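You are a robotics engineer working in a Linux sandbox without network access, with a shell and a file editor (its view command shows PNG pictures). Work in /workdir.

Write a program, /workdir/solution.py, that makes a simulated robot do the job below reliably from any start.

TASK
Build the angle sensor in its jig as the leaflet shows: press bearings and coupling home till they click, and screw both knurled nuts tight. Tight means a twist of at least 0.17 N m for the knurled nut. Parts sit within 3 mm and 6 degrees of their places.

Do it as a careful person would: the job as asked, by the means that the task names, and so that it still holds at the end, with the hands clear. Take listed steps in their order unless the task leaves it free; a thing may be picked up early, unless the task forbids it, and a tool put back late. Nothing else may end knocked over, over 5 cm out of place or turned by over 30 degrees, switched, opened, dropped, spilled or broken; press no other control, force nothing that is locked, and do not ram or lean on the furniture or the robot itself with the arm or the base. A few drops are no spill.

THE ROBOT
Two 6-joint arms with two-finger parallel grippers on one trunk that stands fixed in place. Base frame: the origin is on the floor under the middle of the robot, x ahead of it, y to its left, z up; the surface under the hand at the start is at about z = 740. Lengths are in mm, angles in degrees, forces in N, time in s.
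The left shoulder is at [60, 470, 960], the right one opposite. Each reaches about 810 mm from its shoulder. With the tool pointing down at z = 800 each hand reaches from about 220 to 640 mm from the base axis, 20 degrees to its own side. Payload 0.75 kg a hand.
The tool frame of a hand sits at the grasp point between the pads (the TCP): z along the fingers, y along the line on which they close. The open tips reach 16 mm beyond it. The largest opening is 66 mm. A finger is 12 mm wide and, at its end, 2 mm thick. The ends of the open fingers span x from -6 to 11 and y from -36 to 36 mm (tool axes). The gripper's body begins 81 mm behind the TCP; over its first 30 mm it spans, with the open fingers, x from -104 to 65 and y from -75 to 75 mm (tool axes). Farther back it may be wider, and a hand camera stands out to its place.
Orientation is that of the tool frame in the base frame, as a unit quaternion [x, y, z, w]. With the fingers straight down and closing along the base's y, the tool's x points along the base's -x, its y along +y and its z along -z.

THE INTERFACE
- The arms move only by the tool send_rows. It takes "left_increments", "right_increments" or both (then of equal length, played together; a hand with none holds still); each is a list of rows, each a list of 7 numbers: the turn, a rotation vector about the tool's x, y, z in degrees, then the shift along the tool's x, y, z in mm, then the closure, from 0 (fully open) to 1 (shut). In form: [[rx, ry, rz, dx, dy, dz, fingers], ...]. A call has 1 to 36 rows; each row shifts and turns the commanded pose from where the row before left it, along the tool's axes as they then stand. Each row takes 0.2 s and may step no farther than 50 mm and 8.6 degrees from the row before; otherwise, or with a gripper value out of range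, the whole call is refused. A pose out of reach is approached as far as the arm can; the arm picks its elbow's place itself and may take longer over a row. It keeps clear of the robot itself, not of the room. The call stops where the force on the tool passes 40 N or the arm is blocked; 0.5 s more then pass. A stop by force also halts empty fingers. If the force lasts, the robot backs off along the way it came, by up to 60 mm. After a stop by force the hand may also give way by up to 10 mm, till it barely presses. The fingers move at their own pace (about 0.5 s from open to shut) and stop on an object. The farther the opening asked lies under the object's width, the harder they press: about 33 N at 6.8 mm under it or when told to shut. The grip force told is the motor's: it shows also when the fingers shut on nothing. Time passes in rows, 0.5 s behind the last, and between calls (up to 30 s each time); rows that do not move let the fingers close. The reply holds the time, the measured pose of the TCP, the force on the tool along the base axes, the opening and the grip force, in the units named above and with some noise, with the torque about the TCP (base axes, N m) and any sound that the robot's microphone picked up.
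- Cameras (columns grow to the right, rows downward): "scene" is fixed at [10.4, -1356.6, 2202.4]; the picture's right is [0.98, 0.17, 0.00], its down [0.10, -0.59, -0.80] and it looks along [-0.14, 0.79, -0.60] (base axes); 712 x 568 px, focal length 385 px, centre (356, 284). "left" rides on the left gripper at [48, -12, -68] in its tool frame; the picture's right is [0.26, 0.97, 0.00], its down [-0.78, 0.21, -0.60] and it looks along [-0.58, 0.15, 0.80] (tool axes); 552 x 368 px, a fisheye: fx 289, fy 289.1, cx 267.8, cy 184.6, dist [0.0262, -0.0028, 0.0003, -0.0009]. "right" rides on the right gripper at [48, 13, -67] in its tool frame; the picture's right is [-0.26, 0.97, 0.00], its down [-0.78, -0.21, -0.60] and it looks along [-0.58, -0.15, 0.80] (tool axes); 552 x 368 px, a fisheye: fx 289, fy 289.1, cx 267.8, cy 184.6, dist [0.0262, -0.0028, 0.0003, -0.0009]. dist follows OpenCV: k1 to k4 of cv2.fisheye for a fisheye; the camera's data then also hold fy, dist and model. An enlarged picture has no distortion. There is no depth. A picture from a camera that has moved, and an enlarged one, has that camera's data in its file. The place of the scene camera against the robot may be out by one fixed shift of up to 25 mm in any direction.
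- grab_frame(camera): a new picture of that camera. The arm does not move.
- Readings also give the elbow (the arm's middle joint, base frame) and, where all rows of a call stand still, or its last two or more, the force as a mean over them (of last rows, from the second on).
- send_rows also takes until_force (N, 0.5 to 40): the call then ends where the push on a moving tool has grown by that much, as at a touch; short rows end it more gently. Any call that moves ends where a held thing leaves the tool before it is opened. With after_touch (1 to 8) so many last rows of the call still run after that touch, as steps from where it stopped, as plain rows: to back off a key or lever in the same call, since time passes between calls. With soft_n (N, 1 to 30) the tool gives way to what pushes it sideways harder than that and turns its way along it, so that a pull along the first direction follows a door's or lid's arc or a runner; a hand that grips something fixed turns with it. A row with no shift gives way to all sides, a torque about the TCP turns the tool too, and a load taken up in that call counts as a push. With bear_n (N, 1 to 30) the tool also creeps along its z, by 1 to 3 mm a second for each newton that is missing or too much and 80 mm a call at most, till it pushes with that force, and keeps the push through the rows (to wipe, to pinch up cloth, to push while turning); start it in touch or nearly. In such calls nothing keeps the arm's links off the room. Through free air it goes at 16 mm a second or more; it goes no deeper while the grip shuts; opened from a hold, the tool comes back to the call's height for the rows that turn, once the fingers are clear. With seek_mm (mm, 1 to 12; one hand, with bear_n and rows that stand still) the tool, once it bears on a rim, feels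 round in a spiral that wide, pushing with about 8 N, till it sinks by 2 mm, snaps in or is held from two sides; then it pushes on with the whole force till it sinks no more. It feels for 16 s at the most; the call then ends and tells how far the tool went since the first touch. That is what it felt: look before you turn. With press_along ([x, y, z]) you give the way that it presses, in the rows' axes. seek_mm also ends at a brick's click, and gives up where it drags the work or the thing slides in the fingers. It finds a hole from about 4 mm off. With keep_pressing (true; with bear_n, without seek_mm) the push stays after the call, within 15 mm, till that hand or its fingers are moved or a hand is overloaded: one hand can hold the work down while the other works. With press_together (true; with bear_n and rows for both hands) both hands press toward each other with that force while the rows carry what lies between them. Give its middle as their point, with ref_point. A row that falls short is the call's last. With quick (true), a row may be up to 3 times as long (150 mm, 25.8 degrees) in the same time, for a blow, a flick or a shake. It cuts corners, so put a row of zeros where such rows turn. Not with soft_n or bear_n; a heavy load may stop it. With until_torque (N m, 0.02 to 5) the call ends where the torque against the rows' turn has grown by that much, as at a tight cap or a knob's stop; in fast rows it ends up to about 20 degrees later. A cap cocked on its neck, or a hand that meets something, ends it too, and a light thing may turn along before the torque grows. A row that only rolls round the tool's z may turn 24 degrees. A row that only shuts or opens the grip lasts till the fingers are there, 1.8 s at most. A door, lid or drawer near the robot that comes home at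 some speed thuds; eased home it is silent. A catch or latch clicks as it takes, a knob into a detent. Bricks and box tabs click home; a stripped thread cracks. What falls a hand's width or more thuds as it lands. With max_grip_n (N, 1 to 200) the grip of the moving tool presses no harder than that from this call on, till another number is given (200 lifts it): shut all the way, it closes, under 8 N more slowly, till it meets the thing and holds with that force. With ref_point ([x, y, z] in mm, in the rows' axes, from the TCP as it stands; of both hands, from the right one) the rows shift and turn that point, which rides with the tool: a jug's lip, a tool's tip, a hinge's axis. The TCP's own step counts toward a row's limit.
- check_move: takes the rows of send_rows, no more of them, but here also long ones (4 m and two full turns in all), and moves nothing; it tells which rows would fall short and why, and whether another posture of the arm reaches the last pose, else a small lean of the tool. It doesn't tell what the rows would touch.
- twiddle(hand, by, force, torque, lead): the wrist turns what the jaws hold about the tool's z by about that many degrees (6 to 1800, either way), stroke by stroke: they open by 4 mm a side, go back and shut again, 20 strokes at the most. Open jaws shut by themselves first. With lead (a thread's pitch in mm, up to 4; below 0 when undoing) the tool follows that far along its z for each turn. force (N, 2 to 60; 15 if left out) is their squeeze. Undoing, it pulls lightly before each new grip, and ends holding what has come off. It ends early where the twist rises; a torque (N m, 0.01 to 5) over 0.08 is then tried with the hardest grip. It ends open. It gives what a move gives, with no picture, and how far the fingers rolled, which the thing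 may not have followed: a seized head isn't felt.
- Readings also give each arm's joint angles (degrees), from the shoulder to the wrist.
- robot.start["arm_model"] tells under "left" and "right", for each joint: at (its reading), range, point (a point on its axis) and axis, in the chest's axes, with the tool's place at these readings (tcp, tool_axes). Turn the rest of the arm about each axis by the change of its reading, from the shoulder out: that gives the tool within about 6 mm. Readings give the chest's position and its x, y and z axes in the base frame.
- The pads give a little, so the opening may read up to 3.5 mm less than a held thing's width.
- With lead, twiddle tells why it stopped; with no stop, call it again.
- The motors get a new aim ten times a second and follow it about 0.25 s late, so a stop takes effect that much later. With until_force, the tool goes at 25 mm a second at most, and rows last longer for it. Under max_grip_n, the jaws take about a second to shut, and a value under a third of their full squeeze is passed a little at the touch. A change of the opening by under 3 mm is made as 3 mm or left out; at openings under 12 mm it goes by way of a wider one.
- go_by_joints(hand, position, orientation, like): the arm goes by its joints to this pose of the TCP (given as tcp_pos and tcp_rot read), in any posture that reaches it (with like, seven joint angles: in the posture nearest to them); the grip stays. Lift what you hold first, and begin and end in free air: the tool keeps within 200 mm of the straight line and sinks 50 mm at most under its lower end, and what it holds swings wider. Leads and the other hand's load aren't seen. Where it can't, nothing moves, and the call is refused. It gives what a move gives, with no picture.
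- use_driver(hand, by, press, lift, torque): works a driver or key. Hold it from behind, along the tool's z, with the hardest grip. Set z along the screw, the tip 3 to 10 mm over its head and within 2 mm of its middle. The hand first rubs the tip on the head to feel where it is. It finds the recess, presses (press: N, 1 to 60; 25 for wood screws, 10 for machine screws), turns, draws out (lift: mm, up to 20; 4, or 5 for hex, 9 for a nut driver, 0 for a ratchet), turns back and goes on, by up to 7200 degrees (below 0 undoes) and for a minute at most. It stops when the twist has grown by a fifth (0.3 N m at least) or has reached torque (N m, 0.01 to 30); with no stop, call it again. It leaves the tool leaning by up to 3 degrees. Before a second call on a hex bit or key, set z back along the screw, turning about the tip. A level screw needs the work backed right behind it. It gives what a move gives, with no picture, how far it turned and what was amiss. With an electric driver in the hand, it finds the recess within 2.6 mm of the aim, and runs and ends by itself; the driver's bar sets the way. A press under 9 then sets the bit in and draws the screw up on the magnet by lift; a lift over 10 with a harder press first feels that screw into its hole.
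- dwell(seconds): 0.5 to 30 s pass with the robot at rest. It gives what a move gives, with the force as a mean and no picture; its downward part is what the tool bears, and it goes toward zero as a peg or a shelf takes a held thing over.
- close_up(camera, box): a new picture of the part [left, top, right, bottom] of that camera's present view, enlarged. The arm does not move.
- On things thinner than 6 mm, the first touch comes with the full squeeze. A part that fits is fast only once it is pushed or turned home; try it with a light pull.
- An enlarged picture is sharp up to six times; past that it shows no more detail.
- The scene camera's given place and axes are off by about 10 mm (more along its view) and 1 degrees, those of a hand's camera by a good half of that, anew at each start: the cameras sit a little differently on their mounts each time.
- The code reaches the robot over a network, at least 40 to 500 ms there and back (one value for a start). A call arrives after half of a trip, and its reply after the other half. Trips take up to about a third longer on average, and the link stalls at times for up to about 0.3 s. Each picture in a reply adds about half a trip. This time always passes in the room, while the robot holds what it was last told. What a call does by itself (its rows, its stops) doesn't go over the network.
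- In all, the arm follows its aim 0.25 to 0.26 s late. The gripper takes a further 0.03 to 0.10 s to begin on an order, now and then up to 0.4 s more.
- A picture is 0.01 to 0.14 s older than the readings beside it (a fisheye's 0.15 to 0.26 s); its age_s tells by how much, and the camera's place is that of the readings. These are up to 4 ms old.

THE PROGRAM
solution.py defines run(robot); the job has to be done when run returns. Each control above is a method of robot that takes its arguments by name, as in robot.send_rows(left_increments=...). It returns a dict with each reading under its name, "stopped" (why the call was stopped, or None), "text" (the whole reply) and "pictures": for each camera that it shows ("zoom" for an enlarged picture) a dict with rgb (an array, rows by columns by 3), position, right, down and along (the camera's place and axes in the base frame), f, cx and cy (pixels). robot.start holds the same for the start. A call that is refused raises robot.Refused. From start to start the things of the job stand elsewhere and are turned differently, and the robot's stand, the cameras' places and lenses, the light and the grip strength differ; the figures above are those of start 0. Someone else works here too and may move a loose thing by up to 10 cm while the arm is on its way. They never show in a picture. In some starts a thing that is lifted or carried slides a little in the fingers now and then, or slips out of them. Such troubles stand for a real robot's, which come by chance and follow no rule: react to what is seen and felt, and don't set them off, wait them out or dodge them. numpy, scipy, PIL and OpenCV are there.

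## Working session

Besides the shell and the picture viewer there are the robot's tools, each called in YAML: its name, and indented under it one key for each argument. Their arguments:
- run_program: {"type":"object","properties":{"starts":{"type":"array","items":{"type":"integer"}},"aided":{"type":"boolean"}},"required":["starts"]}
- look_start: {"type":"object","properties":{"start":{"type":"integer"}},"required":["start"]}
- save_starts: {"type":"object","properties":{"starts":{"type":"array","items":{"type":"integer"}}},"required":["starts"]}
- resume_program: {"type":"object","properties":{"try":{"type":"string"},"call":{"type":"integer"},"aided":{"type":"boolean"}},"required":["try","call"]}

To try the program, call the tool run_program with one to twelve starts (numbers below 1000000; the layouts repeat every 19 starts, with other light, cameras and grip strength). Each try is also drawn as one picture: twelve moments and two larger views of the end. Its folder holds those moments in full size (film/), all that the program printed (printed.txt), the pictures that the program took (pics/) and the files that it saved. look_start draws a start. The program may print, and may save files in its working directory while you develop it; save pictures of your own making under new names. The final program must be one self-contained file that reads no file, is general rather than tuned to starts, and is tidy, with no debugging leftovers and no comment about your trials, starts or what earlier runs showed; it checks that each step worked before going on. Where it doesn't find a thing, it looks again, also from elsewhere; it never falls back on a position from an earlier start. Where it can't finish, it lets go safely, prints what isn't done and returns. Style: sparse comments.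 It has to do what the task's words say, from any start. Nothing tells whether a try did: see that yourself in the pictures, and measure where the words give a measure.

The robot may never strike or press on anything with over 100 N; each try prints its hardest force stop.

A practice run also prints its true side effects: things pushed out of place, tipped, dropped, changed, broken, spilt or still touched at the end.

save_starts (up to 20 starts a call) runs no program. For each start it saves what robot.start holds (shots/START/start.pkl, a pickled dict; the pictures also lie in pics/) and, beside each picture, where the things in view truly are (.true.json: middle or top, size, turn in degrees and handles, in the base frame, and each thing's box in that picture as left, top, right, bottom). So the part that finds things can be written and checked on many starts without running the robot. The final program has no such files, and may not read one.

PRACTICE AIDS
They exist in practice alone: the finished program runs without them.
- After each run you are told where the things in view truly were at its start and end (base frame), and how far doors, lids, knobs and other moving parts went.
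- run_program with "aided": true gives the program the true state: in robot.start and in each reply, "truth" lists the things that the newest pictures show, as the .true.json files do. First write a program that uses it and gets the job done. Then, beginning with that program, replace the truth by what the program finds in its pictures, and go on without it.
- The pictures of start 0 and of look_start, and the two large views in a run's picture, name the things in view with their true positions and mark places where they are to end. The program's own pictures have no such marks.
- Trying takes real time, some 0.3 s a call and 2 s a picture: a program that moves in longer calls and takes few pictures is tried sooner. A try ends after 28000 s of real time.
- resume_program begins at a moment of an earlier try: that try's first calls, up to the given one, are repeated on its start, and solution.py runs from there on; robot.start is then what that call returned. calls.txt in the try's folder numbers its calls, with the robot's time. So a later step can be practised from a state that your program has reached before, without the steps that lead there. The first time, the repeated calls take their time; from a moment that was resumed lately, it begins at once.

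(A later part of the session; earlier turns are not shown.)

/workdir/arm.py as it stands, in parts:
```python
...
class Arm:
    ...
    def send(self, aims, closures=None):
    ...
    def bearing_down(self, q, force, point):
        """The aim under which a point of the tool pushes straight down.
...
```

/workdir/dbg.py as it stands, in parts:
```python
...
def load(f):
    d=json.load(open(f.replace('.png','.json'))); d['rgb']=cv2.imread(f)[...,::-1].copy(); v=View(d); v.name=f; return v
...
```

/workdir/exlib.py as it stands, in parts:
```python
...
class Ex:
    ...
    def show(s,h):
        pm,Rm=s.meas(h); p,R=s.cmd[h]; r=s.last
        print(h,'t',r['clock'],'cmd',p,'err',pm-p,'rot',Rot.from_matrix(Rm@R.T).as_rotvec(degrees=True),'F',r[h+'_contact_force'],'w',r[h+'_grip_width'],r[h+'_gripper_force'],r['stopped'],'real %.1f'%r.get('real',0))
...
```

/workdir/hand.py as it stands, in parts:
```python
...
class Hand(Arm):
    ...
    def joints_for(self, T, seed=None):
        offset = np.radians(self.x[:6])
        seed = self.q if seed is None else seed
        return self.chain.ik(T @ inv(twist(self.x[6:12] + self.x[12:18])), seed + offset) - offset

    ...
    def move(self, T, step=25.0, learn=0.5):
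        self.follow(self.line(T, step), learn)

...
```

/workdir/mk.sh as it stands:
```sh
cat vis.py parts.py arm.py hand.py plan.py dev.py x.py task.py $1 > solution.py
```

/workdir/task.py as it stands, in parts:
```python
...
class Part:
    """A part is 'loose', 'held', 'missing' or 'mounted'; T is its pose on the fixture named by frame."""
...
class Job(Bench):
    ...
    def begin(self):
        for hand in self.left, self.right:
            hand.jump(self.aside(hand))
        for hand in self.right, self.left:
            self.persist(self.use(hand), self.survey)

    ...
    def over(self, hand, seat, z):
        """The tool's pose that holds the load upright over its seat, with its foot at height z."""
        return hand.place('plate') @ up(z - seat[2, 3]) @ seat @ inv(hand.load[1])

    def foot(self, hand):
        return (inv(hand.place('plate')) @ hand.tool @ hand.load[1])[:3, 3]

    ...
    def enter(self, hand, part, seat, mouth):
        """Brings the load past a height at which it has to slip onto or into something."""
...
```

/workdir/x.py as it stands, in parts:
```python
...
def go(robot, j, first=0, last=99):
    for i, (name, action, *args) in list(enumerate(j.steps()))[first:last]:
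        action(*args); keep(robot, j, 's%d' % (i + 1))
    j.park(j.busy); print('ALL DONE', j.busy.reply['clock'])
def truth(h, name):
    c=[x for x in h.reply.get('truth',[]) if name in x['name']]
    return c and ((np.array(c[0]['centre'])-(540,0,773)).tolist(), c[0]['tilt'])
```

```bash
cd /workdir && cat > e_9.py <<'EOF'
_insert, _sits = Job.insert, Part.sits
def weak(self, hand, part, seat, mouths):
    if part.kind != 'coupling': return _insert(self, hand, part, seat, mouths)
    Job.insert = _insert
    self.enter(hand, part, seat, mouths[0])
    for force in (6, 12, 18, 21):
        goal = self.over(hand, seat, self.foot(hand)[2] - 0.5)
        last, aim = hand.aim, hand.bearing_down(hand.joints_for(goal), force, hand.load[1][:3, 3])
        hand.send([last + (aim - last) * t for t in (0.5, 1, 1, 1)])
        show(hand, 'weak %d' % force, goal); print('    ', truth(hand, 'coupl'))
    hand.move(self.over(hand, seat, self.foot(hand)[2]), 4, learn=0)
Job.insert = weak
Part.sits = lambda self, at: self.frame == 'plate' if self.kind == 'coupling' else _sits(self, at)
@logged
def run(robot):
    j = Job(robot)
    j.begin()
    go(robot, j)
EOF
sh mk.sh e_9.py
```

```text
(no output)
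```

run_program:
  starts: [77,78,79,80]
  aided: true

```text
start 77: the program ran to its end; ended at 1959 s after 899 calls; force stops 0; side effects: none; picture: runs/056_start77/film.png
truly, at the start (base frame, mm): red coil middle [403.0, 236.0, 759.0], turned -88.0 degrees; yellow coil middle [463.0, 306.0, 759.0], turned -88.0 degrees; blue coil middle [401.0, 304.0, 759.0], turned -88.0 degrees; red coil middle [467.0, 170.0, 759.0], turned -88.0 degrees; yellow coil middle [405.0, 168.0, 759.0], turned -88.0 degrees; blue coil middle [465.0, 238.0, 759.0], turned -88.0 degrees; sensor rotor middle [519.0, -235.0, 784.0], turned -88.0 degrees; brass collar middle [451.0, -288.0, 751.0], turned -88.0 degrees; bearing bridge middle [591.0, -302.0, 752.0], turned -88.0 degrees; white pillar middle [523.0, -335.0, 767.0], turned -88.0 degrees; white pillar middle [525.0, -390.0, 767.0], turned -88.0 degrees; ball bearing middle [527.0, 280.0, 750.0], turned -88.0 degrees; knurled nut middle [453.0, -340.0, 753.0], turned -88.0 degrees; ball bearing middle [530.0, 200.0, 750.0], turned -88.0 degrees; knurled nut middle [455.0, -396.0, 753.0], turned -88.0 degrees; shaft coupling middle [448.0, -230.0, 759.0], turned -88.0 degrees
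truly, at the end (base frame, mm): red coil middle [559.0, -30.0, 773.0], turned -15.0 degrees; yellow coil middle [505.0, 0.0, 773.0], turned -3.0 degrees; blue coil middle [523.0, -31.0, 773.0], turned 4.0 degrees; red coil middle [523.0, 32.0, 773.0], turned -20.0 degrees; blue coil middle [559.0, 31.0, 773.0], turned 171.0 degrees; sensor rotor middle [541.0, 0.0, 797.0], turned -4.0 degrees; bearing bridge middle [541.0, 0.0, 808.0], turned -90.0 degrees; white pillar middle [541.0, -63.0, 781.0], turned -4.0 degrees; white pillar middle [541.0, 65.0, 781.0], turned -117.0 degrees; knurled nut middle [540.0, -64.0, 817.0], turned -15.0 degrees; ball bearing middle [541.0, 0.0, 815.0], turned -154.0 degrees; knurled nut middle [540.0, 64.0, 817.0], turned 31.0 degrees; shaft coupling middle [541.0, 0.0, 835.0], turned 14.0 degrees; coil holder middle [461.0, 238.0, 743.0], turned -88.0 degrees; rotor parts holder middle [516.0, -305.0, 748.0], turned -88.0 degrees; stator plate middle [540.0, 0.0, 784.0], turned -90.0 degrees
calls 899 real 3890 cpu 895

start 78: the program ran to its end; ended at 1492 s after 778 calls; force stops 0; side effects: none; picture: runs/056_start78/film.png
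truly, at the start (base frame, mm): red coil middle [522.0, 279.0, 759.0], turned -87.0 degrees; yellow coil middle [581.0, 350.0, 759.0], turned -87.0 degrees; blue coil middle [519.0, 347.0, 759.0], turned -87.0 degrees; red coil middle [588.0, 214.0, 759.0], turned -87.0 degrees; yellow coil middle [526.0, 211.0, 759.0], turned -87.0 degrees; blue coil middle [584.0, 282.0, 759.0], turned -87.0 degrees; sensor rotor middle [485.0, -217.0, 784.0], turned -76.0 degrees; brass collar middle [430.0, -283.0, 751.0], turned -76.0 degrees; bearing bridge middle [570.0, -268.0, 752.0], turned -76.0 degrees; white pillar middle [510.0, -314.0, 767.0], turned -76.0 degrees; white pillar middle [523.0, -368.0, 767.0], turned -76.0 degrees; ball bearing middle [646.0, 325.0, 750.0], turned -87.0 degrees; knurled nut middle [442.0, -333.0, 753.0], turned -76.0 degrees; ball bearing middle [650.0, 246.0, 750.0], turned -87.0 degrees; knurled nut middle [456.0, -387.0, 753.0], turned -76.0 degrees; shaft coupling middle [416.0, -226.0, 759.0], turned -76.0 degrees
truly, at the end (base frame, mm): red coil middle [558.0, -32.0, 773.0], turned -145.0 degrees; yellow coil middle [503.0, -1.0, 773.0], turned -38.0 degrees; blue coil middle [521.0, -32.0, 773.0], turned -56.0 degrees; red coil middle [521.0, 30.0, 773.0], turned -65.0 degrees; blue coil middle [557.0, 31.0, 773.0], turned 179.0 degrees; sensor rotor middle [539.0, -1.0, 797.0], turned 26.0 degrees; bearing bridge middle [539.0, 0.0, 808.0], turned -90.0 degrees; white pillar middle [539.0, -64.0, 781.0], turned 41.0 degrees; white pillar middle [539.0, 63.0, 781.0], turned -113.0 degrees; knurled nut middle [540.0, -64.0, 817.0], turned 52.0 degrees; ball bearing middle [539.0, 0.0, 815.0], turned -69.0 degrees; knurled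 nut middle [540.0, 64.0, 817.0], turned 22.0 degrees; shaft coupling middle [539.0, -1.0, 835.0], turned -25.0 degrees; rotor parts holder middle [496.0, -286.0, 748.0], turned -76.0 degrees; coil holder middle [580.0, 282.0, 743.0], turned -87.0 degrees; stator plate middle [540.0, 0.0, 784.0], turned -90.0 degrees
calls 778 real 2543 cpu 91

start 79: the program ran to its end; ended at 1511 s after 847 calls; force stops 0; side effects: none; picture: runs/056_start79/film.png
truly, at the start (base frame, mm): red coil middle [553.0, 330.0, 759.0], turned -123.0 degrees; red coil middle [568.0, 239.0, 759.0], turned -123.0 degrees; yellow coil middle [516.0, 273.0, 759.0], turned -123.0 degrees; blue coil middle [605.0, 296.0, 759.0], turned -123.0 degrees; sensor rotor middle [503.0, -208.0, 784.0], turned -90.0 degrees; brass collar middle [433.0, -257.0, 751.0], turned -90.0 degrees; bearing bridge middle [572.0, -278.0, 752.0], turned -90.0 degrees; white pillar middle [502.0, -308.0, 767.0], turned -90.0 degrees; white pillar middle [502.0, -363.0, 767.0], turned -90.0 degrees; ball bearing middle [681.0, 295.0, 750.0], turned -123.0 degrees; knurled nut middle [432.0, -309.0, 753.0], turned -90.0 degrees; ball bearing middle [637.0, 228.0, 750.0], turned -123.0 degrees; knurled nut middle [432.0, -365.0, 753.0], turned -90.0 degrees; shaft coupling middle [433.0, -199.0, 759.0], turned -90.0 degrees; rotor parts holder middle [497.0, -277.0, 748.0], turned -90.0 degrees; stator plate middle [540.0, 0.0, 784.0], turned -90.0 degrees
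truly, at the end (base frame, mm): red coil middle [558.0, -32.0, 773.0], turned 159.0 degrees; yellow coil middle [504.0, -1.0, 773.0], turned -171.0 degrees; blue coil middle [521.0, -32.0, 773.0], turned 135.0 degrees; red coil middle [522.0, 31.0, 773.0], turned -90.0 degrees; blue coil middle [557.0, 31.0, 773.0], turned -136.0 degrees; sensor rotor middle [540.0, 0.0, 797.0], turned -37.0 degrees; bearing bridge middle [540.0, 0.0, 808.0], turned -90.0 degrees; white pillar middle [539.0, -64.0, 781.0], turned 1.0 degrees; white pillar middle [539.0, 64.0, 781.0], turned -116.0 degrees; ball bearing middle [540.0, 0.0, 815.0], turned -98.0 degrees; ball bearing middle [540.0, 0.0, 765.0], turned -110.0 degrees; knurled nut middle [540.0, 64.0, 817.0], turned -131.0 degrees; shaft coupling middle [540.0, 0.0, 835.0], turned -37.0 degrees; rotor parts holder middle [497.0, -277.0, 748.0], turned -90.0 degrees; coil holder middle [602.0, 298.0, 743.0], turned -123.0 degrees; stator plate middle [540.0, 0.0, 784.0], turned -90.0 degrees
calls 847 real 2722 cpu 99

start 80: the program ran to its end; ended at 1487 s after 882 calls; force stops 0; side effects: none; picture: runs/056_start80/film.png
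truly, at the start (base frame, mm): red coil middle [567.0, 269.0, 759.0], turned -78.0 degrees; yellow coil middle [615.0, 348.0, 759.0], turned -78.0 degrees; blue coil middle [554.0, 335.0, 759.0], turned -78.0 degrees; red coil middle [642.0, 215.0, 759.0], turned -78.0 degrees; yellow coil middle [581.0, 202.0, 759.0], turned -78.0 degrees; blue coil middle [628.0, 281.0, 759.0], turned -78.0 degrees; sensor rotor middle [595.0, -228.0, 784.0], turned -114.0 degrees; brass collar middle [511.0, -246.0, 751.0], turned -114.0 degrees; bearing bridge middle [631.0, -320.0, 752.0], turned -114.0 degrees; white pillar middle [555.0, -320.0, 767.0], turned -114.0 degrees; white pillar middle [533.0, -370.0, 767.0], turned -114.0 degrees; ball bearing middle [683.0, 333.0, 750.0], turned -78.0 degrees; knurled nut middle [490.0, -293.0, 753.0], turned -114.0 degrees; ball bearing middle [699.0, 255.0, 750.0], turned -78.0 degrees; knurled nut middle [467.0, -344.0, 753.0], turned -114.0 degrees; shaft coupling middle [534.0, -192.0, 759.0], turned -114.0 degrees
truly, at the end (base frame, mm): red coil middle [558.0, -32.0, 773.0], turned -140.0 degrees; blue coil middle [522.0, -31.0, 773.0], turned -164.0 degrees; red coil middle [522.0, 31.0, 773.0], turned -97.0 degrees; yellow coil middle [504.0, -1.0, 773.0], turned -27.0 degrees; blue coil middle [558.0, 31.0, 773.0], turned -176.0 degrees; sensor rotor middle [540.0, 0.0, 797.0], turned -150.0 degrees; bearing bridge middle [540.0, 0.0, 808.0], turned -90.0 degrees; white pillar middle [539.0, -64.0, 781.0], turned -170.0 degrees; white pillar middle [540.0, 64.0, 781.0], turned -28.0 degrees; ball bearing middle [540.0, 0.0, 765.0], turned -103.0 degrees; knurled nut middle [540.0, -64.0, 817.0], turned -83.0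 degrees; ball bearing middle [540.0, 0.0, 815.0], turned -104.0 degrees; knurled nut middle [540.0, 64.0, 817.0], turned -32.0 degrees; shaft coupling middle [540.0, 0.0, 835.0], turned -42.0 degrees; rotor parts holder middle [562.0, -290.0, 748.0], turned -114.0 degrees; coil holder middle [624.0, 280.0, 743.0], turned -78.0 degrees
calls 882 real 2874 cpu 86
```

```bash
cd /workdir && cp old/v54/solution.py solution.py; for s in 77 78 79 80; do d=$(ls -d runs/*_start$s | tail -1); echo "=== $d"; grep 'Once more\|TWIST' $d/out.txt | cut -c1-130; sed -n '/== MOUNT coupling/,$p' $d/out.txt | grep -v 'sight\|load share\|lower to\|examine\|hover\|seat merit' | cut -c1-150 | tail -32; done
```

```text
=== runs/056_start77
Once more, since stopped in row 16 (right hand): the held thing left the tool; the commanded pose is now the measured one
  TWIST 0.36 0.01 [np.float64(0.32), np.float64(0.31)] 49.79471586920647
  TWIST 0.25 0.03 [np.float64(0.23), np.float64(0.28)] 50.393291682284826
  TWIST 0.23 -0.01 [np.float64(0.1), np.float64(0.04)] 50.36397432079525
Once more, since the coupling does not sit right
Once more, since the coupling would not go in
  shut t 1787.1 miss [-0.02  0.88  0.16  0.39 -0.19 -0.1 ] F [0.37 0.64 0.09] gap 22.7 33.0  []
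  weak 6 t 1809.0 miss [ 0.27  0.63  0.2   0.18 -0.17  0.1 ] F [-4.67 -4.61  6.44] gap 22.6 32.7  []
     ([1.0, 0.0, 69.0], 0)
  weak 12 t 1810.5 miss [-0.02  0.26 -0.69 -0.02  0.03  0.06] F [-2.57 -2.14 10.61] gap 22.6 33.0  []
     ([1.0, 0.0, 68.0], 0)
  weak 18 t 1812.0 miss [ 0.14  0.68 -1.04 -0.07 -0.27  0.12] F [ 2.49  2.92 17.31] gap 22.6 32.9  []
     ([1.0, 0.0, 66.0], 0)
  weak 21 t 1813.5 miss [-0.08  0.84  0.25  0.22  0.01  0.1 ] F [ 0.57  0.03 18.28] gap 22.6 33.4  []
     ([1.0, 0.0, 66.0], 0)
INSPECT coupling 0.58 [ 0.1   0.22  4.68  0.3   0.37 -0.  ] [([541.0, 0.0, 839.0], 0)]
Once more, since the coupling does not sit right
TROUBLE [('coupling', 'loose')] 1820.9 [529.61   0.9  865.75] 29.6 [('shaft coupling', [541.0, 0.0, 839.0], 0, -4.0)]
CHECKPOINT t797 call 797
plan coupling 12.38 [530.9    2.98 826.68] [ 0.4   0.4  -0.82]
  down t 1831.2 miss [-0.33  0.33 -0.13  0.04  0.19 -0.12] F [-4.4 -4.7  0.9] gap 38.6 0.1  []
  shut t 1832.7 miss [0.01 0.69 0.07 0.18 0.09 0.05] F [ 1.09  0.8  -0.15] gap 22.6 32.9  []
Once more, since the coupling would not go in
TROUBLE [('coupling', 'held')] 1911.5 [528.23   3.58 851.2 ] 22.6 [('shaft coupling', [541.0, 1.0, 843.0], 1, -2.0)]
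CHECKPOINT t866 call 866
  push 6 t 1943.5 miss [ 0.46  0.39  0.5   0.34 -0.4   0.04] F [-5.38 -4.82  6.22] gap 22.6 33.0  []
     ([1.0, 0.0, 69.0], 1) ([1.0, 0.0, 24.0], 0)
  push 12 t 1945.0 miss [ 0.26  0.37  0.5   0.05 -0.14  0.01] F [-3.07 -2.   10.56] gap 22.6 32.9  []
     ([1.0, 0.0, 68.0], 0) ([1.0, 0.0, 24.0], 0)
  push 18 t 1946.5 miss [ 0.16  0.38  0.5   0.02 -0.21  0.26] F [ 1.78  1.7  14.83] gap 22.6 32.9  []
     ([1.0, 0.0, 67.0], 0) ([1.0, 0.0, 24.0], 0)
  push 23 t 1947.9 miss [ 0.11  0.49  0.5   0.07 -0.31  0.23] F [ 2.95  3.32 19.3 ] gap 22.6 32.9  []
     ([1.0, 0.0, 66.0], 0) ([1.0, 0.0, 24.0], 0)
  push 27 t 1949.4 miss [-0.51 -0.39  0.5  -0.39 -0.03  0.28] F [ 4.51  4.34 18.65] gap 22.6 32.7  ['heard: snap']
     ([0.0, -1.0, 62.0], 0) ([0.0, 0.0, 24.0], 1)
INSPECT coupling 0.63 [ 0.1   0.09  0.44  0.73  1.2  -0.  ] [([541.0, 0.0, 835.0], 1)]
CHECKPOINT s16 call 898
ALL DONE 1958.5
=== runs/056_start78
Once more, since the coil is not where it was
  TWIST 0.26 0.01 [np.float64(0.24), np.float64(0.25)] 50.23733878029566
  TWIST 0.35 0.04 [np.float64(0.06), np.float64(0.08)] 50.0942991706313
  TWIST 0.22 0.04 [np.float64(0.38), np.float64(0.31)] 50.30617229210668
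== MOUNT coupling None 1425.7 738
plan coupling 12.51 [ 409.9  -217.17  745.45] [ 0.61 -0.36 -0.7 ]
  down t 1443.4 miss [-0.19 -0.82 -0.08 -0.39  0.13  0.06] F [0.6 0.9 1.2] gap 38.4 0.1  []
  shut t 1445.0 miss [-0.45 -1.02 -0.18 -0.52  0.33  0.24] F [ 0.32 -1.4   1.13] gap 22.4 33.0  []
  weak 6 t 1476.2 miss [ 0.31 -0.4  -0.24  0.08 -0.02  0.16] F [-2.26 -4.57  5.7 ] gap 22.4 32.9  []
     ([-1.0, -1.0, 68.0], 0)
  weak 12 t 1477.7 miss [ 0.23 -0.06  0.05  0.14  0.42 -0.14] F [-1.08 -3.94 10.93] gap 22.4 33.3  []
     ([-1.0, 0.0, 67.0], 0)
  weak 18 t 1479.3 miss [ 0.59 -0.28 -0.5   0.42  0.4  -0.56] F [ 0.4  -1.21 16.08] gap 22.4 33.6  []
     ([-1.0, 0.0, 66.0], 0)
  weak 21 t 1480.9 miss [ 0.26 -0.35 -3.63  0.61  0.68 -0.62] F [ 3.96  2.39 16.57] gap 22.4 32.8  ['heard: snap']
     ([-1.0, -1.0, 62.0], 1)
INSPECT coupling 0.64 [-0.16  0.    0.17  0.2  -0.16  0.  ] [([539.0, -1.0, 835.0], 0)]
CHECKPOINT s16 call 777
ALL DONE 1491.6
=== runs/056_start79
Once more, since the bearing is not where it was
  TWIST 0.25 0.03 [np.float64(0.17), np.float64(0.29)] 50.15824036546621
  TWIST 0.4 0.0 [np.float64(0.2), np.float64(0.16)] 50.03591261363897
  TWIST 0.4 0.06 [np.float64(0.29), np.float64(0.32)] 49.9033559480215
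Once more, since the coupling does not sit right
== MOUNT coupling None 1391.3 764
plan coupling 12.51 [ 433.26 -193.15  745.28] [ 0.58 -0.27 -0.76]
  down t 1407.4 miss [-0.85  0.04 -0.65  0.18  0.04 -0.03] F [ 2.3  4.4 -3.7] gap 38.8 0.0  []
  shut t 1408.9 miss [-0.62  0.33 -0.28  0.21 -0.11 -0.26] F [0.66 0.21 0.14] gap 22.8 32.8  []
  weak 6 t 1431.0 miss [ 0.59 -0.05  0.04  0.24 -0.14  0.1 ] F [-4.16 -5.7   5.93] gap 22.8 33.1  []
     ([0.0, 0.0, 68.0], 0)
  weak 12 t 1432.4 miss [ 0.81  0.09 -0.01  0.24  0.02 -0.01] F [-3.29 -4.16 11.75] gap 22.8 32.7  []
     ([0.0, 0.0, 68.0], 0)
  weak 18 t 1433.9 miss [ 0.46 -0.48 -0.3   0.42  0.22 -0.31] F [-0.83 -1.11 16.  ] gap 22.8 32.7  []
     ([0.0, 0.0, 67.0], 1)
  weak 21 t 1435.4 miss [ 0.59 -0.45  0.04  0.53  0.24 -0.29] F [ 0.3   0.19 18.23] gap 22.8 33.4  []
     ([0.0, 0.0, 66.0], 1)
INSPECT coupling 0.62 [ 0.04 -0.36  4.03  0.23 -0.23  0.  ] [([540.0, 0.0, 839.0], 0)]
Once more, since the coupling does not sit right
TROUBLE [('coupling', 'loose')] 1442.7 [534.97   6.02 864.67] 29.9 [('shaft coupling', [540.0, 0.0, 839.0], 0, -36.0)]
CHECKPOINT t798 call 798
plan coupling 12.26 [538.69   7.44 825.49] [ 0.56  0.33 -0.77]
  down t 1454.4 miss [-0.26 -0.01 -0.8   0.14  0.22 -0.13] F [ 0.2 -0.4  1.2] gap 38.8 0.0  []
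  shut t 1455.9 miss [ 0.05  0.13 -1.3   0.15 -0.   -0.07] F [0.95 1.51 0.47] gap 22.8 32.7  []
  push 6 t 1496.0 miss [ 1.12  0.07  0.49  0.45 -0.21 -0.12] F [-4.04 -5.14  6.52] gap 22.8 33.3  []
     ([0.0, 0.0, 69.0], 0) ([0.0, 0.0, 24.0], 1)
  push 12 t 1497.5 miss [ 0.56 -0.3   0.5   0.19  0.09  0.07] F [-1.34 -2.95 10.98] gap 22.8 32.8  []
     ([0.0, 0.0, 67.0], 1) ([0.0, 0.0, 24.0], 0)
  push 18 t 1499.0 miss [ 0.4  -0.25  0.5   0.37  0.29 -0.22] F [ 0.87  0.35 15.6 ] gap 22.8 32.9  []
     ([0.0, 0.0, 67.0], 1) ([0.0, 0.0, 24.0], 0)
  push 23 t 1500.7 miss [ 0.34 -0.34  0.5   0.51  0.32 -0.3 ] F [ 2.2   1.28 20.13] gap 22.8 33.1  []
     ([0.0, 0.0, 66.0], 1) ([0.0, 0.0, 24.0], 0)
  push 27 t 1502.2 miss [-0.31 -0.62  0.51  0.58  0.6  -0.4 ] F [ 7.15  5.7  18.76] gap 22.8 32.9  ['heard: snap']
     ([-1.0, 0.0, 62.0], 1) ([-1.0, 0.0, 24.0], 0)
INSPECT coupling 0.68 [-0.14 -0.12  0.13  0.95  0.    0.  ] [([540.0, 0.0, 835.0], 1)]
CHECKPOINT s16 call 846
ALL DONE 1511.2
=== runs/056_start80
  TWIST 0.26 0.02 [np.float64(0.26), np.float64(0.28)] 49.97474126103634
  TWIST 0.21 0.03 [np.float64(0.26), np.float64(0.25)] 50.40633900097146
  TWIST 0.42 0.01 [np.float64(0.14), np.float64(0.13)] 50.26935781468842
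  TWIST 0.42 -0.03 [np.float64(0.18), np.float64(0.18)] 50.284929454487155
Once more, since the coupling does not sit right
== MOUNT coupling None 1329.4 768
plan coupling 12.39 [ 539.05 -193.11  746.25] [ 0.62 -0.16 -0.77]
  down t 1341.1 miss [-0.07  0.06 -0.6   0.1   0.15 -0.14] F [-3.4 -2.7  1.5] gap 38.7 0.0  []
  shut t 1342.6 miss [ 0.83  1.31  0.01  0.35 -0.14 -0.28] F [0.38 0.42 0.26] gap 22.7 33.5  []
  weak 6 t 1408.9 miss [ 0.   -0.5  -0.11  0.26 -0.62  0.1 ] F [ 0.07 -1.13  6.07] gap 22.7 33.0  []
     ([-1.0, -1.0, 68.0], 0)
  weak 12 t 1410.3 miss [ 0.41 -0.19 -0.23  0.14  0.09  0.02] F [-1.31 -3.03 10.23] gap 22.7 32.9  []
     ([0.0, -1.0, 68.0], 1)
  weak 18 t 1411.8 miss [ 0.52 -0.15 -0.61  0.42  0.1  -0.39] F [ 1.89  1.22 15.15] gap 22.7 32.7  []
     ([0.0, 0.0, 67.0], 1)
  weak 21 t 1413.2 miss [ 0.4  -0.44 -0.02  0.48  0.17 -0.63] F [ 5.48  4.68 17.89] gap 22.7 33.1  []
     ([0.0, -1.0, 66.0], 1)
INSPECT coupling 0.59 [ 0.07  0.24  4.34  0.07 -0.07  0.  ] [([540.0, 0.0, 839.0], 0)]
Once more, since the coupling does not sit right
TROUBLE [('coupling', 'loose')] 1420.4 [543.52  -6.73 867.29] 29.7 [('shaft coupling', [540.0, 0.0, 839.0], 0, -71.0)]
CHECKPOINT t835 call 835
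plan coupling 12.32 [548.15  -3.07 826.21] [ 0.56  0.32 -0.77]
  down t 1430.6 miss [-0.94 -0.31  0.56  0.19 -0.13 -0.14] F [0.8 1.5 1.5] gap 38.5 0.0  []
  shut t 1432.0 miss [-0.9  -0.45  0.45  0.08 -0.3  -0.06] F [0.45 0.93 0.3 ] gap 22.7 32.8  []
  push 6 t 1471.8 miss [ 0.19  0.17  0.49  0.36 -0.11 -0.1 ] F [-4.4  -3.25  6.27] gap 22.4 33.3  []
     ([1.0, 0.0, 68.0], 0) ([0.0, 0.0, 24.0], 0)
  push 12 t 1473.2 miss [ 0.25  0.15  0.49  0.19 -0.09 -0.01] F [-2.33 -2.11 11.26] gap 22.4 32.7  []
     ([0.0, 0.0, 67.0], 0) ([0.0, 0.0, 24.0], 0)
  push 18 t 1474.7 miss [ 0.17 -0.21  0.5  -0.01 -0.18 -0.08] F [ 2.08  1.5  14.95] gap 22.4 33.3  []
     ([0.0, 0.0, 67.0], 0) ([0.0, 0.0, 24.0], 0)
  push 23 t 1476.1 miss [ 0.17 -0.32  0.5  -0.04 -0.2   0.01] F [ 1.28  1.3  19.1 ] gap 22.4 33.0  []
     ([0.0, 0.0, 66.0], 0) ([0.0, 0.0, 24.0], 0)
  push 27 t 1477.6 miss [-0.31 -1.    0.5  -0.35 -0.25  0.15] F [ 5.42  4.62 19.48] gap 22.4 33.3  ['heard: snap']
     ([0.0, -1.0, 62.0], 0) ([0.0, 0.0, 24.0], 0)
INSPECT coupling 0.60 [-0.34  0.05  0.36 -0.6   0.92 -0.  ] [([540.0, 0.0, 835.0], 1)]
CHECKPOINT s16 call 881
ALL DONE 1486.5
```

```bash
cd /workdir && python3 final.py && python3 lint.py && mkdir -p old/v57 && cp vis.py parts.py arm.py hand.py plan.py task.py main.py solution.py old/v57/ && diff old/v54/solution.py solution.py; grep -n 'DEV\|truth\|pickle\|open(\|sleep' solution.py
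```

```text
undefined set()
1688 lines; longest 119 []
1468a1469,1471
>         def done(part):
>             return part.state == 'loose' and part.sits(at) and (kind != 'coupling' or hand.clicked)
> 
1475c1478
<             if part.state == 'loose' and part.sits(at):
---
>             if done(part):
1490c1493
<         if not part.sits(at):
---
>         if not done(part):
```

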